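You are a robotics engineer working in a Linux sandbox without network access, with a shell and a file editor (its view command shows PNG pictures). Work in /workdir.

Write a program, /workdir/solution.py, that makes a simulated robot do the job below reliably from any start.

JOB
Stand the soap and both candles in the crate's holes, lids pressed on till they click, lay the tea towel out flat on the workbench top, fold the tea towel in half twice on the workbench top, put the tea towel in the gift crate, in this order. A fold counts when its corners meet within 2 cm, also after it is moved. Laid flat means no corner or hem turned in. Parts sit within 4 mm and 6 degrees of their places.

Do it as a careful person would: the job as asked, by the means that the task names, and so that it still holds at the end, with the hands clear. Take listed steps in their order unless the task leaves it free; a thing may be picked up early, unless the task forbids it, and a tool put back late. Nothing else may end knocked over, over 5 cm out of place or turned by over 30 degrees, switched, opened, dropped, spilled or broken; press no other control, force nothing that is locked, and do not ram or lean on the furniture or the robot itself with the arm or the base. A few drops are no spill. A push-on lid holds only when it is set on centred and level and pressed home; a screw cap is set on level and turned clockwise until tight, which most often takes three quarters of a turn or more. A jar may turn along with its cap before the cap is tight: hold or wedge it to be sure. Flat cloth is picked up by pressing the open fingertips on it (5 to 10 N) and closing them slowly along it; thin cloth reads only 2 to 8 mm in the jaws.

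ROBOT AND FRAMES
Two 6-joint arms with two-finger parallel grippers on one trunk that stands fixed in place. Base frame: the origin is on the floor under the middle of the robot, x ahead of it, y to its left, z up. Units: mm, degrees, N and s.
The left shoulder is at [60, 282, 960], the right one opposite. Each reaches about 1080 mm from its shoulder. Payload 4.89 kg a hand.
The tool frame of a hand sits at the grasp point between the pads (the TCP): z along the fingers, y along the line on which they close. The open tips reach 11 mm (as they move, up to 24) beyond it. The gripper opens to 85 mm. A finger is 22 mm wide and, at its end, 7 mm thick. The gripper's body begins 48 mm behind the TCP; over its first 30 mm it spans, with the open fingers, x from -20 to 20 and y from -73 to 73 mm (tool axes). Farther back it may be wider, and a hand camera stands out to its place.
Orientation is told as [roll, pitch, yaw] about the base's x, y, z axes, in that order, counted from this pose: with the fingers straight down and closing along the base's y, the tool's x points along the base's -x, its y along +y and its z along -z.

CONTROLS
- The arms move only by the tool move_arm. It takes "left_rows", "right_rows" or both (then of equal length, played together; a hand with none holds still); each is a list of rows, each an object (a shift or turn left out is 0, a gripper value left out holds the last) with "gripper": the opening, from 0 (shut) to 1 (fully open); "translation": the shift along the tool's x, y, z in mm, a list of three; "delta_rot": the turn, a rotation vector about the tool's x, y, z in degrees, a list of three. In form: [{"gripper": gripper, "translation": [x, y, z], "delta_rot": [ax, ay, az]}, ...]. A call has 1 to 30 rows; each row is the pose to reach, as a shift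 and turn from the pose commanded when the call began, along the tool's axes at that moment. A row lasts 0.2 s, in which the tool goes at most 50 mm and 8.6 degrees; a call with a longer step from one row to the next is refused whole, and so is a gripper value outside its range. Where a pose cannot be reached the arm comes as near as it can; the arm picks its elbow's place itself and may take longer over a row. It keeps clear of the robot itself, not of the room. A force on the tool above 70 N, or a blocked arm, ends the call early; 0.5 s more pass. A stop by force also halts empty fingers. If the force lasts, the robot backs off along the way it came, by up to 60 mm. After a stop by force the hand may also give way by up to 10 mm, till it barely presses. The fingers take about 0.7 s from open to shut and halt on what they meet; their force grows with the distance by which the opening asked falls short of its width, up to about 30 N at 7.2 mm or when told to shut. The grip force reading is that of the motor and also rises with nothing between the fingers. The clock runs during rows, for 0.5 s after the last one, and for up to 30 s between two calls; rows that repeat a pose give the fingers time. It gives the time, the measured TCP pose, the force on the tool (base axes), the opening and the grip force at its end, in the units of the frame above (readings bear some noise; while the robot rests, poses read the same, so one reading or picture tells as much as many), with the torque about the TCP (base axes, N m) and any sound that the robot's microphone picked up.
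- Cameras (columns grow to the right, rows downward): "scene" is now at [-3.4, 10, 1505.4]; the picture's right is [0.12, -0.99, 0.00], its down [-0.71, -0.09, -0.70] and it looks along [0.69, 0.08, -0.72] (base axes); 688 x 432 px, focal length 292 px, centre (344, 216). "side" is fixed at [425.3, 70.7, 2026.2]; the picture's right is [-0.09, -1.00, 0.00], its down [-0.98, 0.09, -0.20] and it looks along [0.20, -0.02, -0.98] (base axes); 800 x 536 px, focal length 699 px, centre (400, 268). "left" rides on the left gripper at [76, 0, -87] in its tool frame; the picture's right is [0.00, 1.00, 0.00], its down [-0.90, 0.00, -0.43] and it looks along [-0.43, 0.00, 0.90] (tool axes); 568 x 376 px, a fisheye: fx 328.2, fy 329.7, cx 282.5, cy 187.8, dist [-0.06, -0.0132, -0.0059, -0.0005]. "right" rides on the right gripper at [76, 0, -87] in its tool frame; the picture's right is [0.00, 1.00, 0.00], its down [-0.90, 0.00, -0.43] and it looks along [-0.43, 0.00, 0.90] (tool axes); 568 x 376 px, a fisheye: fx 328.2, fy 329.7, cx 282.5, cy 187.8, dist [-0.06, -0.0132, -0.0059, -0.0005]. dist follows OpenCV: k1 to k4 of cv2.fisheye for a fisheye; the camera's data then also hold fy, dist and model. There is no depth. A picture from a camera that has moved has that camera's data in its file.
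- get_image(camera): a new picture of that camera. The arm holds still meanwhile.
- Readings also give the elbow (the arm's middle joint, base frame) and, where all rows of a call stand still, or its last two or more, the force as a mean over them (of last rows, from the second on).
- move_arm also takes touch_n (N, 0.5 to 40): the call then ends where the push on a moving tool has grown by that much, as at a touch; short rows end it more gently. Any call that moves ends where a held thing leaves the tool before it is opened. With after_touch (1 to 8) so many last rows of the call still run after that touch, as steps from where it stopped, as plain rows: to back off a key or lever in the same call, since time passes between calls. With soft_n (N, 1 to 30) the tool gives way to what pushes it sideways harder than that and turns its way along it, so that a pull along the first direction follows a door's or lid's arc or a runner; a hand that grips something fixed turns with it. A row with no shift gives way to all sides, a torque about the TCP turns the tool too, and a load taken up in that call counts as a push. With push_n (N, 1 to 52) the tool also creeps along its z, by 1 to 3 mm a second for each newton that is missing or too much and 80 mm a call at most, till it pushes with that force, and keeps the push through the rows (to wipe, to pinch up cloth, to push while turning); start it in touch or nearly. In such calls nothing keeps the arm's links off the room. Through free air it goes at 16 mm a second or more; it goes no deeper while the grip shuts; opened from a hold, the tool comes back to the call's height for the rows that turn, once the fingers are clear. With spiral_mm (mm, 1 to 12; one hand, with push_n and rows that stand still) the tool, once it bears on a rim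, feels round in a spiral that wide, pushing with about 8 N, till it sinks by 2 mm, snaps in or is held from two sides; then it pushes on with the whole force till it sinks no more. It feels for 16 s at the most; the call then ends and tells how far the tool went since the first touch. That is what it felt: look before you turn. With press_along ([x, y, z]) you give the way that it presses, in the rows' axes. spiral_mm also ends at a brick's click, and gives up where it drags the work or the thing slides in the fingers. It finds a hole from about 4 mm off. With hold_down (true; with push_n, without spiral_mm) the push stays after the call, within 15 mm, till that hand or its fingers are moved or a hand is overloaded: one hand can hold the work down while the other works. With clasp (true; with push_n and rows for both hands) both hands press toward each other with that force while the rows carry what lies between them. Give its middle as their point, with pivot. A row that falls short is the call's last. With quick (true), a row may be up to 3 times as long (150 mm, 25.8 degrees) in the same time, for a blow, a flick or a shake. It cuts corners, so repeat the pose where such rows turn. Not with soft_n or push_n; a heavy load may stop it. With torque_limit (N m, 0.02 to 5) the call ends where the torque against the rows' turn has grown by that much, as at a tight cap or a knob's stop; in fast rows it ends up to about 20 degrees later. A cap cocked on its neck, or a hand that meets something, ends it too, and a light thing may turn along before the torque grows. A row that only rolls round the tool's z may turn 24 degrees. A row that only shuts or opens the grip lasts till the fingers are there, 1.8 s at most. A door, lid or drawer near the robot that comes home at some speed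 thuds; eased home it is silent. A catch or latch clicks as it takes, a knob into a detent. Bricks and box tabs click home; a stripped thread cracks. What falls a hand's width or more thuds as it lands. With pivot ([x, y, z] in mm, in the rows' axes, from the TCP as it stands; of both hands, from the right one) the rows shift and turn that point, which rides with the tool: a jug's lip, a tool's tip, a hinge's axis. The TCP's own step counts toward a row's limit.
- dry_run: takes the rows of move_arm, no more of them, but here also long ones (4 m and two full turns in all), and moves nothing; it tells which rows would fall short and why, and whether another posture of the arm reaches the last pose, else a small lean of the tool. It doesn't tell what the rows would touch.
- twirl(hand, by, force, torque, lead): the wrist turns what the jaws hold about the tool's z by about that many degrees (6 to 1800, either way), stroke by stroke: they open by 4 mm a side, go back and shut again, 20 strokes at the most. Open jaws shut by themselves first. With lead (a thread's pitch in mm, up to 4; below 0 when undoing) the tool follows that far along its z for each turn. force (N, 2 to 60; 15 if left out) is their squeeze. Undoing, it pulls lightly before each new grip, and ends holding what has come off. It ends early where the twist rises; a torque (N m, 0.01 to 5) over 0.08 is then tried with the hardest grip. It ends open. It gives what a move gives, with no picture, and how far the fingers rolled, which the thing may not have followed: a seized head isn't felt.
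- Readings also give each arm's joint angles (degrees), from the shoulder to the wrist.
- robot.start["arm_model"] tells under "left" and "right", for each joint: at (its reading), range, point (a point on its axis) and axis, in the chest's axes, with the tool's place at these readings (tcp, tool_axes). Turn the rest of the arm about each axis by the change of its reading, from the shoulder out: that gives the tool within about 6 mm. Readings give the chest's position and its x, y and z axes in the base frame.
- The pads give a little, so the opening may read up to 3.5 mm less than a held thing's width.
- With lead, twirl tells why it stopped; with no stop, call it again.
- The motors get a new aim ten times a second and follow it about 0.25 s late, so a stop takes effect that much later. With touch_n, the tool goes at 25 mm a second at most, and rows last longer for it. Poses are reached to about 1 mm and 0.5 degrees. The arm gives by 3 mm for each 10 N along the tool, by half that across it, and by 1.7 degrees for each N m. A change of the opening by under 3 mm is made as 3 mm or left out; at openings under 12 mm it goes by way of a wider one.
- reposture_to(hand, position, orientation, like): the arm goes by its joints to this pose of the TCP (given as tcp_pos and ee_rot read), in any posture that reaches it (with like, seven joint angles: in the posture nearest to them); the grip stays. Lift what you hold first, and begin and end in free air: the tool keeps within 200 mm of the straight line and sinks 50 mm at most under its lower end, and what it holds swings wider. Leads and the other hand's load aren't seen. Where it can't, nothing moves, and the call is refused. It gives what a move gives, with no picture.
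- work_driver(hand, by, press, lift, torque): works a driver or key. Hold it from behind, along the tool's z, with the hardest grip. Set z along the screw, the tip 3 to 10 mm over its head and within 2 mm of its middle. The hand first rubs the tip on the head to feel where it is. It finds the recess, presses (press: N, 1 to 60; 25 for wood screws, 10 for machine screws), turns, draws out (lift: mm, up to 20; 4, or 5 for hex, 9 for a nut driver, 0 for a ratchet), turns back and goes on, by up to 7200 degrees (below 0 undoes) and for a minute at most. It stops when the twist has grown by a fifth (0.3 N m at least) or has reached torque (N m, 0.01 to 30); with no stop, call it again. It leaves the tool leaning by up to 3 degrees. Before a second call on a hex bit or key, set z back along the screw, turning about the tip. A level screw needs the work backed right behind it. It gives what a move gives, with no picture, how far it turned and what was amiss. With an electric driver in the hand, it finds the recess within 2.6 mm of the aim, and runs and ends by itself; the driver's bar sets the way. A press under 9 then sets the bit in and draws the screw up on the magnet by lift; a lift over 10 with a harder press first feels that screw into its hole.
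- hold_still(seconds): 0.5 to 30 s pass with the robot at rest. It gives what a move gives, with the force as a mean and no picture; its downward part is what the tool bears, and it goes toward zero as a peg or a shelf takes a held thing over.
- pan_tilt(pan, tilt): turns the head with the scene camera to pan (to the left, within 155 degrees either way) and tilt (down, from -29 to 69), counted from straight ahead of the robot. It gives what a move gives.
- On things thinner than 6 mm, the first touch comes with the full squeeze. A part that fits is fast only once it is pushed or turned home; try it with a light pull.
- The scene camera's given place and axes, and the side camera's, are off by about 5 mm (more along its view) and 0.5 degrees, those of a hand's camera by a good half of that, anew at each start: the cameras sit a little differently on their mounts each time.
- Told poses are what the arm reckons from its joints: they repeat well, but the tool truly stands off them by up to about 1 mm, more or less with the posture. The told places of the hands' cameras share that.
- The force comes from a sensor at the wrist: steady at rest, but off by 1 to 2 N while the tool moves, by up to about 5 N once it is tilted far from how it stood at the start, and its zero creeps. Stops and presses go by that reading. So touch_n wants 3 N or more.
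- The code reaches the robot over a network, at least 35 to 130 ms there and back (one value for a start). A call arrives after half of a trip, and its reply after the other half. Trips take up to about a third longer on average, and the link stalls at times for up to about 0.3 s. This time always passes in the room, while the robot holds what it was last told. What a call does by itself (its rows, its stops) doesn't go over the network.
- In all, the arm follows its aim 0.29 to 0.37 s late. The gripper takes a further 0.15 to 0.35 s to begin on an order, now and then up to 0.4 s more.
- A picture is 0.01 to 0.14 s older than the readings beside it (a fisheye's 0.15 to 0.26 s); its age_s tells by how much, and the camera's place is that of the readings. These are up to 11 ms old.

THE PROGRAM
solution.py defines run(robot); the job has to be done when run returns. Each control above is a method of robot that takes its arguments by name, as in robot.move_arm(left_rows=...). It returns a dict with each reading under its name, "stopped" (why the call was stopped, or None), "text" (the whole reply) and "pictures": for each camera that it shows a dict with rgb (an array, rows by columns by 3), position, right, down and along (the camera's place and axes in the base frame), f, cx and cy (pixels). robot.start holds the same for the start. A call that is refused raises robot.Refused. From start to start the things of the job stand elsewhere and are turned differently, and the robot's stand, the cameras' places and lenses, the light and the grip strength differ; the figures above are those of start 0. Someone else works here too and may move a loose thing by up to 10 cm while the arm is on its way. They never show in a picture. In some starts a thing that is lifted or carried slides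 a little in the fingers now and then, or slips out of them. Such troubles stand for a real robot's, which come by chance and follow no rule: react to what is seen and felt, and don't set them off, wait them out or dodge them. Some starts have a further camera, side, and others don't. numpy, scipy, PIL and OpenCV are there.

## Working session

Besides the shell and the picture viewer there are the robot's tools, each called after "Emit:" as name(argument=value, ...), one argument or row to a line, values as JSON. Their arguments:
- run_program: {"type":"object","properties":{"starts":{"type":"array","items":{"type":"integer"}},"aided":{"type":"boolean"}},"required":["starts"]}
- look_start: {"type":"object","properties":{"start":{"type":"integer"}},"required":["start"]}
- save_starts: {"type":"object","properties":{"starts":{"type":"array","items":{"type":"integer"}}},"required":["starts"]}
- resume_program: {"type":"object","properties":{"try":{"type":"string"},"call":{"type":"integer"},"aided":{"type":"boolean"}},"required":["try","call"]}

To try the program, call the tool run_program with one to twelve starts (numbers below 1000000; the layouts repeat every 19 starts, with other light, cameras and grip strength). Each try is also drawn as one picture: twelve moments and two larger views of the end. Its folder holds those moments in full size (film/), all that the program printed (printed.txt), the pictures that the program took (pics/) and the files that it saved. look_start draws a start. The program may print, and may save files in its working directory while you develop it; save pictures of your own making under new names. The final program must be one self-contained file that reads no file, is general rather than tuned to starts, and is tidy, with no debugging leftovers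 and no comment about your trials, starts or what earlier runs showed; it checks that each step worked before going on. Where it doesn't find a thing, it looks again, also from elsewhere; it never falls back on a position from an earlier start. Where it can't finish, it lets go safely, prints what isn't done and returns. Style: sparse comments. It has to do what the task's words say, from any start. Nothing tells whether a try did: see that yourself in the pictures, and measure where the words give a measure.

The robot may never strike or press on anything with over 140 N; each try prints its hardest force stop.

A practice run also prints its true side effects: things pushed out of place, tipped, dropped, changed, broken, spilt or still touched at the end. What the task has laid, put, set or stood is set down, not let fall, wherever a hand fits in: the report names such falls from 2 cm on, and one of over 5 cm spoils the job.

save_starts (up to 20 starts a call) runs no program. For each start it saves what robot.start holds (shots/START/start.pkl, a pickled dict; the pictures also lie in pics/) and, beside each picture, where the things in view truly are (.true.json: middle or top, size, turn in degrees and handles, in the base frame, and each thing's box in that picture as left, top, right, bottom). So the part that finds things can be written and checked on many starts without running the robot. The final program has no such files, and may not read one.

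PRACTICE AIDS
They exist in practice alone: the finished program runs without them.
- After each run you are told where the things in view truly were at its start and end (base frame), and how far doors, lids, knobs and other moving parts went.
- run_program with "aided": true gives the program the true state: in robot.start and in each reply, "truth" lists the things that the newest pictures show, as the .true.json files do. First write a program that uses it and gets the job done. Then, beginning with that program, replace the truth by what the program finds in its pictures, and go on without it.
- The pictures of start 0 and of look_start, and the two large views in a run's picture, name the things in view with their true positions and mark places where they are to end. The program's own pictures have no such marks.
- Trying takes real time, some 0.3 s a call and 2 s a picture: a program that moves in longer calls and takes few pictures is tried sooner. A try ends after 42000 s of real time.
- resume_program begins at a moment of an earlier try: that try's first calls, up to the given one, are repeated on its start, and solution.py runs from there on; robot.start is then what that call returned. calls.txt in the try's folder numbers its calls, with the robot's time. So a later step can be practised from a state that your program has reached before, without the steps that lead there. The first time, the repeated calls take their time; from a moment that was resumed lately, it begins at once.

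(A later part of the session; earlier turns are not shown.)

Emit:
run_program(
  starts=[7,8,9,10,11,12,13,14,15,16,17,18],
  aided=true,
)

```text
start 7: the program ran to its end; ended at 792 s after 337 calls; force stops 0; side effects: none; picture: runs/032_start7/film.png
truly, at the start (base frame, mm): green potted candle middle [622.0, 48.0, 770.0], turned 88.0 degrees; green potted candle middle [628.0, 232.0, 770.0], turned 88.0 degrees; purple soap bar middle [652.0, 139.0, 770.0], turned 96.0 degrees; wooden candle lid middle [719.0, 67.0, 756.0], turned 88.0 degrees; wooden candle lid middle [725.0, 207.0, 756.0], turned 88.0 degrees; tea towel middle [622.0, -367.0, 764.0], its own corners [[595.0, -389.0, 741.0], [739.0, -345.0, 741.0], [620.0, -302.0, 776.0], [466.0, -385.0, 741.0]], 18% lying open; workbench top top [648.0, 60.0, 740.0], turned -90.0 degrees; gift crate top [672.0, 138.0, 746.0], turned 88.0 degrees; ribbon rack leaflet middle [851.0, -160.0, 991.0], turned -90.0 degrees; candle pyramid leaflet middle [851.0, 280.0, 991.0], turned -90.0 degrees; gift crate middle [637.0, 140.0, 756.0], turned 88.0 degrees
truly, at the end (base frame, mm): green potted candle middle [520.0, 45.0, 770.0], turned 89.0 degrees; green potted candle middle [524.0, 239.0, 770.0], turned 89.0 degrees; purple soap bar middle [588.0, 137.0, 758.0], turned 96.0 degrees; wooden candle lid middle [520.0, 45.0, 797.0], turned 89.0 degrees; wooden candle lid middle [525.0, 240.0, 798.0], turned 89.0 degrees; tea towel middle [664.0, 142.0, 756.0], its own corners [[719.0, 15.0, 747.0], [736.0, 26.0, 748.0], [731.0, 28.0, 747.0], [694.0, 51.0, 747.0]], 22% lying open; workbench top top [648.0, 60.0, 740.0], turned -90.0 degrees; gift crate top [667.0, 139.0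, 746.0], turned 89.0 degrees
Not done: a soap is not in its place

start 8: the program ran to its end; ended at 685 s after 315 calls; force stops 0; side effects: none; picture: runs/032_start8/film.png
truly, at the start (base frame, mm): green potted candle middle [639.0, 136.0, 770.0], turned 31.0 degrees; green potted candle middle [797.0, 230.0, 770.0], turned 31.0 degrees; purple soap bar middle [732.0, 160.0, 770.0], turned 39.0 degrees; wooden candle lid middle [708.0, 64.0, 756.0], turned 31.0 degrees; wooden candle lid middle [828.0, 136.0, 756.0], turned 31.0 degrees; tea towel middle [735.0, -319.0, 765.0], its own corners [[729.0, -353.0, 741.0], [817.0, -234.0, 741.0], [690.0, -274.0, 768.0], [614.0, -427.0, 741.0]], 19% lying open; workbench top top [748.0, 110.0, 740.0], turned -90.0 degrees; gift crate top [742.0, 143.0, 746.0], turned 31.0 degrees; candle pyramid leaflet middle [951.0, 330.0, 991.0], turned -90.0 degrees; gift crate middle [724.0, 173.0, 756.0], turned 31.0 degrees; ribbon rack leaflet middle [951.0, -110.0, 991.0], turned -90.0 degrees
truly, at the end (base frame, mm): green potted candle middle [581.0, 215.0, 770.0], turned 31.0 degrees; green potted candle middle [747.0, 315.0, 770.0], turned 32.0 degrees; purple soap bar middle [665.0, 266.0, 770.0], turned 31.0 degrees; wooden candle lid middle [581.0, 215.0, 797.0], turned 31.0 degrees; wooden candle lid middle [747.0, 315.0, 797.0], turned 31.0 degrees; tea towel middle [746.0, 152.0, 754.0], its own corners [[707.0, 25.0, 747.0], [692.0, 38.0, 748.0], [692.0, 28.0, 750.0], [678.0, 35.0, 749.0]], 24% lying open; workbench top top [748.0, 110.0, 740.0], turned -90.0 degrees; gift crate top [739.0, 141.0, 746.0], turned 31.0 degrees

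start 9: the program ran to its end; ended at 1983 s after 872 calls; force stops 0; side effects: none; picture: runs/032_start9/film.png
truly, at the start (base frame, mm): green potted candle middle [597.0, 252.0, 770.0], turned -5.0 degrees; green potted candle middle [780.0, 235.0, 770.0], turned -5.0 degrees; purple soap bar middle [686.0, 217.0, 770.0], turned 3.0 degrees; wooden candle lid middle [610.0, 153.0, 756.0], turned -5.0 degrees; wooden candle lid middle [749.0, 141.0, 756.0], turned -5.0 degrees; tea towel middle [668.0, -346.0, 764.0], its own corners [[649.0, -375.0, 741.0], [758.0, -276.0, 741.0], [639.0, -283.0, 761.0], [532.0, -430.0, 741.0]], 18% lying open; workbench top top [698.0, 110.0, 740.0], turned -90.0 degrees; gift crate top [684.0, 197.0, 746.0], turned -5.0 degrees; ribbon rack leaflet middle [901.0, -110.0, 991.0], turned -90.0 degrees; gift crate middle [687.0, 232.0, 756.0], turned -5.0 degrees; candle pyramid leaflet middle [901.0, 330.0, 991.0], turned -90.0 degrees
truly, at the end (base frame, mm): green potted candle middle [593.0, 252.0, 770.0], turned -4.0 degrees; green potted candle middle [777.0, 239.0, 770.0], turned -4.0 degrees; purple soap bar middle [686.0, 282.0, 758.0], turned -4.0 degrees; wooden candle lid middle [608.0, 130.0, 756.0], turned -4.0 degrees; wooden candle lid middle [746.0, 117.0, 756.0], turned -7.0 degrees; tea towel middle [676.0, 180.0, 766.0], its own corners [[778.0, 173.0, 768.0], [773.0, 219.0, 798.0], [747.0, 229.0, 802.0], [774.0, 213.0, 768.0]], 20% lying open; workbench top top [698.0, 110.0, 740.0], turned -90.0 degrees; gift crate top [682.0, 199.0, 746.0], turned -4.0 degrees
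Stopped: the towel was not found
Not done: a soap is not in its place
Not done: a candle is not in its place
Not done: a lid is not in its place
Not done: put the towel in the crate

start 10: the program ran to its end; ended at 971 s after 416 calls; force stops 0; side effects: none; picture: runs/032_start10/film.png
truly, at the start (base frame, mm): green potted candle middle [617.0, 412.0, 770.0], turned -90.0 degrees; green potted candle middle [617.0, 228.0, 770.0], turned -90.0 degrees; purple soap bar middle [590.0, 320.0, 770.0], turned -82.0 degrees; wooden candle lid middle [520.0, 390.0, 756.0], turned -90.0 degrees; wooden candle lid middle [520.0, 250.0, 756.0], turned -90.0 degrees; tea towel middle [657.0, -373.0, 764.0], its own corners [[639.0, -407.0, 741.0], [755.0, -323.0, 741.0], [637.0, -308.0, 762.0], [513.0, -433.0, 741.0]], 18% lying open; workbench top top [648.0, 110.0, 740.0], turned -90.0 degrees; gift crate top [570.0, 320.0, 746.0], turned -90.0 degrees; ribbon rack leaflet middle [851.0, -110.0, 991.0], turned -90.0 degrees; candle pyramid leaflet middle [851.0, 330.0, 991.0], turned -90.0 degrees; gift crate middle [605.0, 320.0, 756.0], turned -90.0 degrees
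truly, at the end (base frame, mm): green potted candle middle [717.0, 418.0, 770.0], turned -89.0 degrees; green potted candle middle [716.0, 224.0, 770.0], turned -90.0 degrees; purple soap bar middle [716.0, 321.0, 770.0], turned -90.0 degrees; wooden candle lid middle [717.0, 419.0, 798.0], turned -96.0 degrees; wooden candle lid middle [716.0, 224.0, 797.0], turned -90.0 degrees; tea towel middle [568.0, 327.0, 754.0], its own corners [[656.0, 225.0, 749.0], [622.0, 203.0, 749.0], [649.0, 216.0, 747.0], [651.0, 230.0, 748.0]], 24% lying open; workbench top top [648.0, 110.0, 740.0], turned -90.0 degrees; gift crate top [570.0, 320.0, 746.0], turned -90.0 degrees; gift crate middle [605.0, 320.0, 756.0], turned -90.0 degrees

start 11: the program ran to its end; ended at 1253 s after 549 calls; force stops 0; side effects: gift towel on the floor; picture: runs/032_start11/film.png
truly, at the start (base frame, mm): green potted candle middle [662.0, 322.0, 770.0], turned 78.0 degrees; green potted candle middle [701.0, 501.0, 770.0], turned 78.0 degrees; purple soap bar middle [708.0, 406.0, 770.0], turned 86.0 degrees; wooden candle lid middle [761.0, 322.0, 756.0], turned 78.0 degrees; wooden candle lid middle [791.0, 459.0, 756.0], turned 78.0 degrees; tea towel middle [721.0, -302.0, 763.0], its own corners [[705.0, -324.0, 741.0], [830.0, -252.0, 741.0], [686.0, -243.0, 775.0], [571.0, -351.0, 741.0]], 19% lying open; workbench top top [697.0, 210.0, 740.0], turned -90.0 degrees; gift crate top [727.0, 402.0, 746.0], turned 78.0 degrees; gift crate middle [693.0, 409.0, 756.0], turned 78.0 degrees; candle pyramid leaflet middle [901.0, 430.0, 991.0], turned -90.0 degrees; yellow baby t-shirt middle [728.0, 700.0, 763.0], its own corners (two of the hem, then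 the upper outer ends) [[784.0, 652.0, 775.0], [632.0, 650.0, 742.0], [714.0, 796.0, 741.0], [803.0, 669.0, 767.0]], the middle of its top edge [794.0, 655.0, 742.0], 25% lying open; ribbon rack leaflet middle [901.0, -10.0, 991.0], turned -90.0 degrees
truly, at the end (base frame, mm): green potted candle middle [566.0, 335.0, 770.0], turned 78.0 degrees; green potted candle middle [605.0, 526.0, 770.0], turned 78.0 degrees; purple soap bar middle [585.0, 430.0, 770.0], turned 78.0 degrees; wooden candle lid middle [566.0, 334.0, 798.0], turned 78.0 degrees; wooden candle lid middle [605.0, 526.0, 797.0], turned 78.0 degrees; tea towel middle [442.0, -5.0, 12.0], its own corners [[397.0, -274.0, 2.0], [415.0, 66.0, 1.0], [467.0, 257.0, 2.0], [352.0, 23.0, 1.0]], 29% lying open; workbench top top [697.0, 210.0, 740.0], turned -90.0 degrees; gift crate top [728.0, 400.0, 746.0], turned 78.0 degrees; gift crate middle [693.0, 407.0, 756.0], turned 78.0 degrees; paint bottle middle [522.0, -536.0, 739.0], turned -163.0 degrees
Not done: lay the towel out flat
Not done: fold the towel once
Not done: fold the towel again
Not done: put the towel in the crate

start 12: the program ran to its end; ended at 5187 s after 2077 calls; force stops 1, the hardest at 94 N; side effects: gift towel on the floor; picture: runs/032_start12/film.png
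truly, at the start (base frame, mm): green potted candle middle [636.0, 80.0, 770.0], turned 101.0 degrees; green potted candle middle [600.0, 261.0, 770.0], turned 101.0 degrees; purple soap bar middle [645.0, 176.0, 770.0], turned 109.0 degrees; wooden candle lid middle [727.0, 121.0, 756.0], turned 101.0 degrees; wooden candle lid middle [700.0, 258.0, 756.0], turned 101.0 degrees; tea towel middle [652.0, -380.0, 763.0], its own corners [[629.0, -406.0, 741.0], [754.0, -332.0, 741.0], [630.0, -316.0, 773.0], [497.0, -425.0, 741.0]], 18% lying open; workbench top top [648.0, 110.0, 740.0], turned -90.0 degrees; gift crate top [664.0, 180.0, 746.0], turned 101.0 degrees; gift crate middle [630.0, 173.0, 756.0], turned 101.0 degrees; ribbon rack leaflet middle [851.0, -110.0, 991.0], turned -90.0 degrees; candle pyramid leaflet middle [851.0, 330.0, 991.0], turned -90.0 degrees
truly, at the end (base frame, mm): green potted candle middle [540.0, 56.0, 770.0], turned 100.0 degrees; green potted candle middle [505.0, 247.0, 770.0], turned 100.0 degrees; purple soap bar middle [522.0, 152.0, 770.0], turned 101.0 degrees; wooden candle lid middle [540.0, 56.0, 797.0], turned 100.0 degrees; wooden candle lid middle [505.0, 247.0, 797.0], turned 100.0 degrees; tea towel middle [453.0, -133.0, 16.0], its own corners [[444.0, -74.0, 22.0], [373.0, -322.0, 12.0], [316.0, -136.0, 1.0], [501.0, 63.0, 4.0]], 29% lying open; workbench top top [648.0, 110.0, 740.0], turned -90.0 degrees; gift crate top [666.0, 178.0, 746.0], turned 100.0 degrees
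Not done: lay the towel out flat
Not done: fold the towel once
Not done: fold the towel again
Not done: put the towel in the crate

start 13: the program ran to its end; ended at 3279 s after 1352 calls; force stops 0; side effects: none; picture: runs/032_start13/film.png
truly, at the start (base frame, mm): green potted candle middle [668.0, 474.0, 770.0], turned -90.0 degrees; green potted candle middle [668.0, 290.0, 770.0], turned -90.0 degrees; purple soap bar middle [641.0, 382.0, 770.0], turned -82.0 degrees; wooden candle lid middle [571.0, 452.0, 756.0], turned -90.0 degrees; wooden candle lid middle [571.0, 312.0, 756.0], turned -90.0 degrees; tea towel middle [602.0, -181.0, 763.0], its own corners [[572.0, -201.0, 741.0], [717.0, -156.0, 741.0], [585.0, -120.0, 777.0], [432.0, -201.0, 741.0]], 19% lying open; workbench top top [648.0, 210.0, 740.0], turned -90.0 degrees; gift crate top [621.0, 382.0, 746.0], turned -90.0 degrees; ribbon rack leaflet middle [851.0, -10.0, 991.0], turned -90.0 degrees; candle pyramid leaflet middle [851.0, 430.0, 991.0], turned -90.0 degrees; gift crate middle [656.0, 382.0, 756.0], turned -90.0 degrees; yellow baby t-shirt middle [678.0, 700.0, 763.0], its own corners (two of the hem, then the upper outer ends) [[734.0, 651.0, 775.0], [582.0, 650.0, 742.0], [664.0, 796.0, 741.0], [753.0, 668.0, 767.0]], the middle of its top edge [745.0, 655.0, 742.0], 25% lying open
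truly, at the end (base frame, mm): green potted candle middle [769.0, 480.0, 770.0], turned -89.0 degrees; green potted candle middle [770.0, 285.0, 770.0], turned -90.0 degrees; purple soap bar middle [770.0, 383.0, 770.0], turned -90.0 degrees; wooden candle lid middle [770.0, 480.0, 798.0], turned -90.0 degrees; wooden candle lid middle [770.0, 285.0, 798.0], turned -90.0 degrees; tea towel middle [621.0, 391.0, 759.0], its own corners [[695.0, 318.0, 747.0], [717.0, 318.0, 747.0], [698.0, 278.0, 747.0], [661.0, 265.0, 778.0]], 23% lying open; workbench top top [648.0, 210.0, 740.0], turned -90.0 degrees; gift crate top [623.0, 382.0, 746.0], turned -90.0 degrees; paint bottle middle [472.0, -536.0, 739.0], turned -163.0 degrees

start 14: the program ran to its end; ended at 607 s after 269 calls; force stops 0; side effects: none; picture: runs/032_start14/film.png
truly, at the start (base frame, mm): green potted candle middle [626.0, 171.0, 770.0], turned 86.0 degrees; green potted candle middle [638.0, 354.0, 770.0], turned 86.0 degrees; purple soap bar middle [659.0, 261.0, 770.0], turned 94.0 degrees; wooden candle lid middle [724.0, 186.0, 756.0], turned 86.0 degrees; wooden candle lid middle [734.0, 326.0, 756.0], turned 86.0 degrees; tea towel middle [684.0, -299.0, 765.0], its own corners [[678.0, -331.0, 741.0], [769.0, -223.0, 741.0], [653.0, -237.0, 763.0], [548.0, -383.0, 741.0]], 18% lying open; workbench top top [648.0, 160.0, 740.0], turned -90.0 degrees; gift crate top [679.0, 259.0, 746.0], turned 86.0 degrees; ribbon rack leaflet middle [851.0, -60.0, 991.0], turned -90.0 degrees; gift crate middle [644.0, 262.0, 756.0], turned 86.0 degrees; candle pyramid leaflet middle [851.0, 380.0, 991.0], turned -90.0 degrees
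truly, at the end (base frame, mm): green potted candle middle [527.0, 169.0, 770.0], turned 88.0 degrees; green potted candle middle [534.0, 363.0, 770.0], turned 103.0 degrees; purple soap bar middle [530.0, 265.0, 770.0], turned 88.0 degrees; wooden candle lid middle [527.0, 169.0, 797.0], turned 88.0 degrees; wooden candle lid middle [534.0, 363.0, 797.0], turned 87.0 degrees; tea towel middle [669.0, 264.0, 752.0], its own corners [[731.0, 153.0, 747.0], [734.0, 169.0, 747.0], [743.0, 144.0, 756.0], [722.0, 139.0, 751.0]], 26% lying open; workbench top top [648.0, 160.0, 740.0], turned -90.0 degrees; gift crate top [676.0, 260.0, 746.0], turned 88.0 degrees

start 15: the program ran to its end; ended at 1744 s after 734 calls; force stops 0; side effects: none; picture: runs/032_start15/film.png
truly, at the start (base frame, mm): green potted candle middle [782.0, 249.0, 770.0], turned 171.0 degrees; green potted candle middle [600.0, 278.0, 770.0], turned 171.0 degrees; purple soap bar middle [695.0, 290.0, 770.0], turned 179.0 degrees; wooden candle lid middle [775.0, 348.0, 756.0], turned 171.0 degrees; wooden candle lid middle [637.0, 370.0, 756.0], turned 171.0 degrees; tea towel middle [668.0, -328.0, 765.0], its own corners [[655.0, -356.0, 741.0], [743.0, -239.0, 741.0], [620.0, -288.0, 781.0], [552.0, -434.0, 741.0]], 19% lying open; workbench top top [698.0, 110.0, 740.0], turned -90.0 degrees; gift crate top [698.0, 310.0, 746.0], turned 171.0 degrees; candle pyramid leaflet middle [901.0, 330.0, 991.0], turned -90.0 degrees; ribbon rack leaflet middle [901.0, -110.0, 991.0], turned -90.0 degrees; gift crate middle [693.0, 275.0, 756.0], turned 171.0 degrees; yellow baby t-shirt middle [728.0, 600.0, 763.0], its own corners (two of the hem, then the upper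 outer ends) [[784.0, 552.0, 775.0], [632.0, 550.0, 742.0], [714.0, 696.0, 741.0], [803.0, 569.0, 767.0]], the middle of its top edge [794.0, 555.0, 742.0], 25% lying open
truly, at the end (base frame, mm): green potted candle middle [771.0, 146.0, 770.0], turned 170.0 degrees; green potted candle middle [580.0, 181.0, 770.0], turned 170.0 degrees; purple soap bar middle [675.0, 164.0, 770.0], turned 169.0 degrees; wooden candle lid middle [771.0, 146.0, 797.0], turned 170.0 degrees; wooden candle lid middle [581.0, 181.0, 798.0], turned 170.0 degrees; tea towel middle [706.0, 297.0, 754.0], its own corners [[595.0, 273.0, 747.0], [589.0, 276.0, 747.0], [584.0, 260.0, 756.0], [584.0, 239.0, 747.0]], 23% lying open; workbench top top [698.0, 110.0, 740.0], turned -90.0 degrees; gift crate top [701.0, 307.0, 746.0], turned 170.0 degrees

start 16: the program ran to its end; ended at 824 s after 364 calls; force stops 0; side effects: none; picture: runs/032_start16/film.png
truly, at the start (base frame, mm): green potted candle middle [767.0, 412.0, 770.0], turned -90.0 degrees; green potted candle middle [767.0, 228.0, 770.0], turned -90.0 degrees; purple soap bar middle [740.0, 320.0, 770.0], turned -82.0 degrees; wooden candle lid middle [670.0, 390.0, 756.0], turned -90.0 degrees; wooden candle lid middle [670.0, 250.0, 756.0], turned -90.0 degrees; tea towel middle [819.0, -371.0, 763.0], its own corners [[801.0, -395.0, 741.0], [916.0, -301.0, 741.0], [780.0, -312.0, 772.0], [704.0, -458.0, 741.0]], 18% lying open; workbench top top [798.0, 110.0, 740.0], turned -90.0 degrees; gift crate top [720.0, 320.0, 746.0], turned -90.0 degrees; gift crate middle [755.0, 320.0, 756.0], turned -90.0 degrees; candle pyramid leaflet middle [1001.0, 330.0, 991.0], turned -90.0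 degrees; yellow baby t-shirt middle [828.0, 600.0, 763.0], its own corners (two of the hem, then the upper outer ends) [[884.0, 551.0, 775.0], [732.0, 550.0, 742.0], [814.0, 696.0, 741.0], [903.0, 568.0, 767.0]], the middle of its top edge [895.0, 555.0, 742.0], 25% lying open
truly, at the end (base frame, mm): green potted candle middle [865.0, 418.0, 770.0], turned -90.0 degrees; green potted candle middle [864.0, 224.0, 770.0], turned -89.0 degrees; purple soap bar middle [864.0, 321.0, 770.0], turned -90.0 degrees; wooden candle lid middle [865.0, 418.0, 797.0], turned -90.0 degrees; wooden candle lid middle [864.0, 224.0, 797.0], turned -91.0 degrees; tea towel middle [713.0, 332.0, 752.0], its own corners [[779.0, 225.0, 747.0], [776.0, 215.0, 747.0], [789.0, 225.0, 764.0], [797.0, 233.0, 751.0]], 25% lying open; workbench top top [798.0, 110.0, 740.0], turned -90.0 degrees; gift crate top [718.0, 320.0, 746.0], turned -90.0 degrees; gift crate middle [753.0, 320.0, 756.0], turned -90.0 degrees

start 17: the program ran to its end; ended at 1369 s after 602 calls; force stops 0; side effects: none; picture: runs/032_start17/film.png
truly, at the start (base frame, mm): green potted candle middle [629.0, 197.0, 770.0], turned -48.0 degrees; green potted candle middle [753.0, 60.0, 770.0], turned -48.0 degrees; purple soap bar middle [671.0, 111.0, 770.0], turned -40.0 degrees; wooden candle lid middle [572.0, 116.0, 756.0], turned -48.0 degrees; wooden candle lid middle [666.0, 12.0, 756.0], turned -48.0 degrees; tea towel middle [715.0, -431.0, 765.0], its own corners [[697.0, -460.0, 741.0], [823.0, -387.0, 741.0], [679.0, -371.0, 772.0], [578.0, -487.0, 741.0]], 17% lying open; workbench top top [698.0, 60.0, 740.0], turned -90.0 degrees; gift crate top [656.0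, 97.0, 746.0], turned -48.0 degrees; candle pyramid leaflet middle [901.0, 280.0, 991.0], turned -90.0 degrees; gift crate middle [682.0, 121.0, 756.0], turned -48.0 degrees; ribbon rack leaflet middle [901.0, -160.0, 991.0], turned -90.0 degrees; yellow baby t-shirt middle [728.0, 550.0, 763.0], its own corners (two of the hem, then the upper outer ends) [[784.0, 501.0, 775.0], [632.0, 500.0, 742.0], [714.0, 646.0, 741.0], [803.0, 518.0, 767.0]], the middle of its top edge [795.0, 505.0, 742.0], 25% lying open
truly, at the end (base frame, mm): green potted candle middle [696.0, 269.0, 770.0], turned -47.0 degrees; green potted candle middle [828.0, 126.0, 770.0], turned -47.0 degrees; purple soap bar middle [762.0, 198.0, 770.0], turned -47.0 degrees; wooden candle lid middle [696.0, 269.0, 797.0], turned -47.0 degrees; wooden candle lid middle [828.0, 126.0, 798.0], turned -46.0 degrees; tea towel middle [648.0, 92.0, 753.0], its own corners [[772.0, 38.0, 755.0], [750.0, 49.0, 752.0], [775.0, 78.0, 760.0], [760.0, 55.0, 756.0]], 25% lying open; workbench top top [698.0, 60.0, 740.0], turned -90.0 degrees; gift crate top [654.0, 99.0, 746.0], turned -47.0 degrees

start 18: the program ran to its end; ended at 944 s after 406 calls; force stops 0; side effects: none; picture: runs/032_start18/film.png
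truly, at the start (base frame, mm): green potted candle middle [490.0, 226.0, 770.0], turned 4.0 degrees; green potted candle middle [674.0, 240.0, 770.0], turned 4.0 degrees; purple soap bar middle [584.0, 206.0, 770.0], turned 12.0 degrees; wooden candle lid middle [519.0, 131.0, 756.0], turned 4.0 degrees; wooden candle lid middle [659.0, 141.0, 756.0], turned 4.0 degrees; tea towel middle [714.0, -426.0, 764.0], its own corners [[699.0, -454.0, 741.0], [810.0, -360.0, 741.0], [671.0, -374.0, 777.0], [566.0, -495.0, 741.0]], 19% lying open; workbench top top [647.0, 60.0, 740.0], turned -90.0 degrees; gift crate top [586.0, 186.0, 746.0], turned 4.0 degrees; candle pyramid leaflet middle [851.0, 280.0, 991.0], turned -90.0 degrees; ribbon rack leaflet middle [851.0, -160.0, 991.0], turned -90.0 degrees; gift crate middle [583.0, 221.0, 756.0], turned 4.0 degrees
truly, at the end (base frame, mm): green potted candle middle [480.0, 324.0, 770.0], turned 4.0 degrees; green potted candle middle [674.0, 337.0, 770.0], turned 3.0 degrees; purple soap bar middle [576.0, 331.0, 770.0], turned 4.0 degrees; wooden candle lid middle [480.0, 324.0, 797.0], turned 4.0 degrees; wooden candle lid middle [674.0, 337.0, 797.0], turned 5.0 degrees; tea towel middle [588.0, 181.0, 755.0], its own corners [[708.0, 239.0, 747.0], [690.0, 265.0, 747.0], [696.0, 266.0, 754.0], [695.0, 257.0, 760.0]], 25% lying open; workbench top top [647.0, 60.0, 740.0], turned -90.0 degrees; gift crate top [587.0, 185.0, 746.0], turned 4.0 degrees; gift crate middle [585.0, 220.0, 756.0], turned 4.0 degrees
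```

```bash
cd /workdir; ls; ls src dev; wc -l src/*; cat dev/lg.sh; cat dev/full.sh; cat dev/exp_common.py 2>/dev/null | head -80
```

```text
__pycache__
dev
pics
runs
shots
solution.py
src
start0
viz
dev:
base0.py
cam.py
cl.py
cr1.py
cr2.py
crop.py
crops.py
dry.py
exp_common.py
f0.py
f1.py
f2.py
fake.py
flap.py
full.sh
halves.py
k1.py
kin.py
lg.sh
lib.py
mk.sh
mont.py
par.sh
raw.py
room.py
segcmp.py
show.py
sub.py
t1.py
t2.py
t3.py
t4.py
t5.py
truth.py
tv.py
w1.py
zoom.py

src:
a_geom.py
b_motion.py
c_camera.py
d_sight.py
e_parts.py
f_cloth.py
g_towel.py
h_fold.py
z_main.py
    85 src/a_geom.py
   310 src/b_motion.py
   165 src/c_camera.py
   263 src/d_sight.py
   382 src/e_parts.py
   241 src/f_cloth.py
   376 src/g_towel.py
   181 src/h_fold.py
    60 src/z_main.py
  2063 total
for d in "$@"; do echo == $d; grep -v "STATE\| room \| slid" runs/$d/log.txt | sed 's/\.0\b//g; s/, /,/g' | cut -c1-${W:-150} | tail -n ${N:-60}; done
#!/bin/bash
# full build with logging: full.sh [extra.py]
cd /workdir; cat $(ls src/[a-z]_*.py) dev/exp_common.py > solution.py
echo 'Arms=XArms; run=guarded(run)' >> solution.py; [ -n "$1" ] && cat $1 >> solution.py; python3 -m py_compile solution.py; date
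import time
ARMS=[]
def LOG(*a):
    f=lambda v: np.round(v,1).tolist() if isinstance(v,(np.ndarray,float,np.floating)) else v
    print('%.0f'%ARMS[0].state.get('t',0),'c%d'%ARMS[0].n,*[f(v) for v in a],file=open('log.txt','a'))
_init=Trouble.__init__
def _logged(self,*a): _init(self,*a); LOG('TROUBLE',*a)
Trouble.__init__=_logged
class XArms(Arms):
    dt=0;n=0
    def __init__(self,robot): super().__init__(robot); ARMS.append(self)
    def call(self,name,**kw):
        t=time.time(); o=super().call(name,**kw); self.dt=time.time()-t
        self.n=getattr(self,'n',0)+1
        return o
    def shot(self,camera):
        sh=super().shot(camera)
        self.n+=1; self.k=self.n
        import pickle
        pickle.dump((sh,getattr(self,'bench',None)),open('shot%03d.pkl'%self.k,'wb')) if 0 else pickle.dump(dict(sh=dict(sh.__dict__),bench=self.bench and (self.bench.front,self.bench.right)),open('shot%03d.pkl'%self.k,'wb'))
        return sh
    def show(s,tag,hs=HANDS):
        o=s.state
        print(tag,'t',o.get('t'),'real %.0f'%s.dt,('STOP '+o['stopped'][:70]) if o.get('stopped') else '',*[(h[0],o[h+'_tcp_pos'],o[h+'_wrist_force'],o[h+'_finger_gap']) for h in hs],flush=True)
    def tw(s,cam='scene',tag=''):
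        o=s.robot.get_image(camera=cam)
        t=[t for t in o['truth'] if t['name']=='tea towel']
        if t: print('   towel',tag,str(t[0]['own_corners']).replace('.0',''),t[0]['lies_open'],t[0]['top_z'],flush=True)
        return np.array(t[0]['own_corners']) if t else None
def setup(robot):
    a=XArms(robot)
    T=robot.start.get('truth') or []
    if not any(t['name']=='workbench top' for t in T): T=robot.get_image(camera='scene')['truth']
    b=[t for t in T if t['name']=='workbench top'][0]
    a.bench=Bench(b['top'][0]-229.5,b['top'][1]-590,740.0)
    a.truth=T
    return a
def lean_for(a,hand,p,yaws,pitches=(0,10,-10,20,-20,30,-30,40,-40,50),margin=15,alone=True):
    for pt in pitches:
        for y in yaws:
            if a.clearance({hand:(p,tool(y,pt))},alone)>margin: return y,pt
    raise Trouble('no lean %s %s %s'%(hand,p,yaws))
def tcp_for(xy,z,R,gap):
    """TCP so that the tips' lowest edge is at xy,z"""
    x=R[:,0]; e=-11*x*np.clip(x[2]/0.15,-1,1)
    return at(xy,z)-tip_reach(gap)*R[:,2]-e
def pinch(a,hand,xy,R,g=55,push=7,pics=True,n=8):
    p=tcp_for(xy,743,R,g)
    a.move({hand:(p+[0,0,60],R,g)})
    if pics: a.tw(hand)
    a.move({hand:(p,R,g)},step=20)
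    a.fingers({hand:[g]*3+list(np.linspace(g,0,n+1)[1:])},push_n=push); a.show('pinched',[hand])
    if pics: a.tw(hand)
CAM_AT=np.array([76.0,0,-87]); CAM_AX=np.array([-0.4307,0,0.9025])
def look_pose(target,d,yaw,pitch):
    R=tool(yaw,pitch); return np.asarray(target,float)-R@(CAM_AT+d*CAM_AX),R
def thing(T,name): return [t for t in T if t['name']==name and 'centre' in t]
def TW(a,tag,cam='scene'):
    o=a.robot.get_image(camera=cam); a.n+=1
    cv2.imwrite('v%03d_%s.jpg'%(a.n,tag),o['pictures'][cam]['rgb'][:,:,::-1])
    t=[t for t in o.get('truth',[]) if t['name']=='tea towel']
    B=a.bench
    if t: LOG('TW',tag,(np.array(t[0]['own_corners'])-[B.front,B.right,740]).round().astype(int).tolist(),t[0]['lies_open'],t[0]['top_z']-740)
    return np.array(t[0]['own_corners'])[:,:2] if t else None
def keep(a,P,**kw):
    import pickle
    return dict(bench=(float(a.bench.front),float(a.bench.right)),crate=np.round([*P.crate.xy,P.crate.yaw],1).tolist(),mounts={h:m.round(2).tolist() for h,m in a.mounts.items()},**kw)
def guarded(f):
    def run(robot):
        try: f(robot)
        except Exception as e:
            import traceback
            LOG('CRASH',repr(e)[:200],' '.join('%s:%d'%(q.name,q.lineno) for q in traceback.extract_tb(e.__traceback__)))
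    return run
def restore(robot,st,n=0):
    a=XArms(robot); a.n=n; a.bench=Bench(*st['bench'],740.0); a.mounts={h:np.array(m) for h,m in st['mounts'].items()}
    P=Packer(a); P.crate=Crate(st['crate'][:2],st['crate'][2]); a.bench.loose=P.crate.walls()
    return a,P
```

```bash
cd /workdir; cat src/h_fold.py src/z_main.py
```

```text
# ---------------------------------------------------------------- folding the towel

class Line:
    """A line across the cloth, its ends named by the hands that take them; the cloth trails toward body."""

    def __init__(self, right, left, side=1):
        self.ends = {"right": np.asarray(right, float), "left": np.asarray(left, float)}
        self.middle, self.length = (self.ends["right"] + self.ends["left"]) / 2, dist(right, left)
        self.way, self.side = unit(self.ends["left"] - self.ends["right"]), side
        self.body, self.yaw = -side * normal(self.way), bearing(self.way)

    def moved(self, middle, yaw):
        half = self.length / 2 * heading(yaw)
        return Line(np.asarray(middle) - half, np.asarray(middle) + half, self.side)


@dataclasses.dataclass
class Drape:
    """How the cloth is pinched at a line, and how it hangs and is trailed down."""
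    width: float
    free: float
    depth: float = 3.0
    shift: float = 0.0
    tilt: float = 0.0
    aside: float = 20.0
    stored: float = 24.0
    floor: float = 0.0
    drag: float = 45.0
    clear: float = 25.0


FIRST_FOLD = Drape(width=48, free=TOWEL_LONG / 2 - 24)
SECOND_FOLD = Drape(width=80, free=TOWEL_SHORT / 2 - 24)
INTO_CRATE = Drape(width=62, free=112, depth=21, shift=31, tilt=7, aside=26, floor=6, drag=10, clear=90)


class Move:
    """Both hands on the ends of a line, each pinch closing across it, from there to a goal."""

    def __init__(self, drape, line, goal, dips, turns):
        self.drape, self.line, self.goal, self.dips, self.turns = drape, line, goal, dips, turns
        self.descent = None

    def poses(self, line, depth, z, tilt=0.0, gap=0.0, dips=None):
        """The poses with the fingertips that far toward the cloth's side, and tilted to point at it."""
        poses = {}
        for hand, dip, turn in zip(HANDS, dips or self.dips, self.turns):
            inward = -SIDE[hand] * line.way
            r = (turned(at(normal(line.body), 0), -tilt) @ turned(at(normal(inward), 0), dip)
                 @ tool(bearing(inward) + turn))
            xy = line.ends[hand] + self.drape.aside * inward + depth * line.body
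            poses[hand] = tips_on(at(xy, BENCH_TOP + z), r, gap), r
        return poses

    def pinching(self, z, shift=0.0):
        return self.poses(self.line, self.drape.depth + shift, z, self.drape.tilt, self.drape.width)

    def trailing(self, first_tilt, last_tilt, dips):
        """From hanging free down to the crease on the goal."""
        d = self.drape
        run = d.free + d.drag
        return [self.poses(self.goal, d.stored + ahead, d.floor + z, first_tilt + k * (last_tilt - first_tilt), 0.0, dips)
                for ahead, z, k in ((run, d.free + d.clear - d.floor, 0), (run - 12, d.free - 5, 0), (0.7 * run, 0.78 * d.free, 0.3),
                                    (0.3 * run, 0.4 * d.free, 0.7), (0.08 * run, 0.14 * d.free + 8, 1), (0, 10, 1))]

    def plan(self, arms):
        """Finds the descent with the most tilt at its end; gives that tilt, or None if the arms have no room."""
        def fit(steps):
            return all(arms.clearance(step) > 10 for step in steps)

        low, end = self.pinching(-2), self.poses(self.goal, 0, 0)
        if (not fit([low, self.pinching(60), self.pinching(-2, 30)])
                or any(abs(arms.swing_and_spin(hand, *low[hand], *end[hand])[1]) > 150 for hand in HANDS)):
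            return None
        near = [(self.dips[0] + a, self.dips[1] + b) for a, b in ((0, 0), (10, 0), (0, 10), (-10, 0), (0, -10))]
        for last, dips in itertools.product((35, 25, 15, 0), near):
            if fit([self.poses(self.goal, depth, self.drape.floor + z, last, 0.0, dips) for depth, z in ((24, 8), (0, 40))]):
                for first in (0, 12, 24, 36):
                    self.descent = self.trailing(first, last, dips)
                    if fit(self.descent):
                        self.info = first, last, dips
                        return last
        return None


class Folder(ClothHands):
    """Folds the towel by hanging it from a line through its middle and laying it down doubled."""

    DIPS = sorted(itertools.product(range(-30, 31, 10), repeat=2), key=lambda dips: math.hypot(*dips))

    def choose(self, drape, ways):
        """Of several lines with their goals, the move with the hands most nearly upright: its cost, and the move."""
        best = (np.inf, None)
        for dips, (k, (line, goal)) in itertools.product(self.DIPS, enumerate(ways)):
            for turns in itertools.product((0, 180), repeat=2):
                cost, move = 2 * k + math.hypot(*dips), Move(drape, line, goal, dips, turns)
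                tilt = move.plan(self.arms) if cost < best[0] else None
                if tilt is not None:
                    best = min(best, (cost + (35 - tilt) * (0.3 if drape.floor else 1.2), move), key=lambda option: option[0])
        return best

    def take_line(self, cloth, move):
        """Pinches the line's ends, the left one first."""
        arms, drape = self.arms, move.drape
        LOG("line", round(move.line.yaw), move.turns, move.dips, move.info)
        arms.travel({hand: (p, r, drape.width) for hand, (p, r) in move.pinching(60).items()}, settle=3)
        edges = np.concatenate([cloth.edges_in(arms.shot(hand)) for hand in HANDS])
        LOG("edges", len(edges), round(float(edges.mean()), 2))
        if edges.sum() < 0.7 * len(edges):
            raise Trouble("the towel is not where it was")
        arms.move(move.pinching(16), step=15)
        for hand in HANDS:
            arms.press(hand, 10, 5)
            p, r = arms.pose(hand)
            rows = [{hand: (p + k * drape.shift * at(move.line.body, 0), r, (1 - k) * drape.width)} for k in np.arange(1, 13) / 12]
            arms.play(rows + rows[-1:] * 2, push_n=10, press_along=(r.T @ -UP).tolist())
            self.held[hand] = 0
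            TW(arms, "pinch", "right")
        LOG("pinched", {hand: arms.gap(hand) for hand in HANDS}, [(arms.pos(h) - move.pinching(0)[h][0]).round().tolist() for h in HANDS])
        self.check_holds()

    def lay_down(self, move):
        """Lifts the held cloth till it hangs free, and trails it down till its crease lies on the goal."""
        arms, drape = self.arms, move.drape
        self.carry([move.poses(move.line, drape.depth + drape.shift, z) for z in (30, drape.free + drape.clear)]
                   + move.descent[:1], 18, settle=8)
        TW(arms, "hung")
        LOG([arms.gap(hand) for hand in HANDS])
        self.carry(move.descent[1:], 14, free_end=False, settle=2)
        TW(arms, "down")
        arms.fingers({hand: [14.0, 26.0, 26.0] for hand in HANDS})
        self.held.clear()
        self.carry([{hand: (arms.pos(hand) + at(-out * move.goal.body, up + 2 * drape.floor), arms.rot(hand)) for hand in HANDS}
                    for out, up in ((30, 16), (40, 70))], 8)

    def shift(self, frame, drape, ways):
        move = self.choose(drape, ways)[1]
        if move is None:
            raise Trouble("there is no room to move the towel")
        for hand in HANDS:
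            self.packer.park(hand)
        self.take_line(frame.cloth, move)
        self.lay_down(move)

    def fold_once(self, frame):
        lines = {0: Line(frame.middle(3), frame.middle(1)), 180: Line(frame.middle(1), frame.middle(3), -1)}
        self.shift(frame, FIRST_FOLD, [(line, line.moved([self.bench.front + 178, self.bench.right + y], yaw))
                                       for y in (500, 460, 420) for yaw, line in lines.items()])

    def fold_again(self, frame):
        line = Line(frame.middle(0), frame.middle(2))
        self.shift(frame, SECOND_FOLD, [(line, line.moved([self.bench.front + 80, self.bench.right + 330], 90))])

    def folded(self, times):
        """The towel's frame, if it is seen to be folded that often with its corners together."""
        frame = Frame(self.survey(*[("right", 150, 330, 400)] * (times == 2)))
        return frame if frame.shows(times) else None

    def way_into(self, line, crate):
        """The towel's line with its goal in a crate, which is taken to stand there from now on."""
        self.packer.crate, room = crate, crate.compartment()
        self.bench.loose = crate.walls() + self.packer.packed()
        yaw = line.yaw + wrap(room.yaw - line.yaw, 180)
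        return [(line, line.moved(room.xy + 70 * heading(yaw + 90), yaw))]

    def put_in_crate(self, frame):
        """Takes the folded towel by its second crease, which holds all layers, and lays it in the compartment."""
        packer, line = self.packer, Line(frame.corners[0], frame.corners[3])
        crate = packer.crate
        spare = crate.rim()[0][:, 1].min() - frame.corners[:, 1].max() - 50
        spots = (Crate(crate.xy - [0, by], crate.yaw) for by in (0, 50, 100, 150) if by < spare)
        spot = next((spot for spot in spots if self.choose(INTO_CRATE, self.way_into(line, spot))[0] < 16), crate)
        LOG("bring", spot.xy - crate.xy)
        packer.crate = crate
        packer.park("right")
        packer.slide_crate(spot, 20)
        self.shift(frame, INTO_CRATE, self.way_into(line, packer.crate))
        packer.park("right")
        TW(self.arms, "packed", packer.look_at_crate().hand)


# ---------------------------------------------------------------- the job

class Job:
    STEPS = ["lay the towel out flat", "fold the towel once", "fold the towel again", "put the towel in the crate"]

    def __init__(self, arms):
        self.arms, self.packer = arms, Packer(arms)
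        self.hands, self.home, self.done = None, None, 0

    def fold_towel(self):
        """Takes the steps in turn, each from a look that shows the last one done; else it begins anew."""
        spreader, folder = Spreader(self.arms, self.packer), Folder(self.arms, self.packer)
        frame, failures = None, 0
        while self.done < len(self.STEPS) and failures < 8:
            self.hands = folder if self.done else spreader
            try:
                if self.done:
                    (folder.fold_once, folder.fold_again, folder.put_in_crate)[self.done - 1](frame)
                else:
                    self.packer.park("right")
                    self.packer.look_at_crate()
                    self.packer.make_room(640)
                    LOG("STATE", keep(self.arms, self.packer, home=[*self.home.xy.round(1).tolist(), round(float(self.home.yaw), 1)]))
                    frame = spreader.spread()
                self.done += 1
            except Trouble:
                failures += 1 if self.done else 3
                self.hands.put_down(*self.hands.held)
            if self.hands is folder and self.done < len(self.STEPS):
                frame = folder.folded(self.done - 1)
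                if frame is None:
                    self.done, failures = 0, failures + 1

    def do(self):
        packer = self.packer
        packer.find_room()
        packer.pack()
        packer.look_at_crate()
        self.home = packer.crate
        self.fold_towel()

    def tidy_up(self):
        if self.hands:
            self.hands.put_down(*self.hands.held)
        if self.home:
            self.packer.park("right")
            self.packer.slide_crate(self.home, 10)
        if self.arms.bench:
            self.packer.park("left")


def run(robot):
    job = Job(Arms(robot))
    for step in (job.do, job.tidy_up):
        try:
            step()
        except Trouble as trouble:
            print("Stopped:", trouble)
    for item in job.packer.undone() + job.STEPS[job.done:]:
        print("Not done:", item)
```

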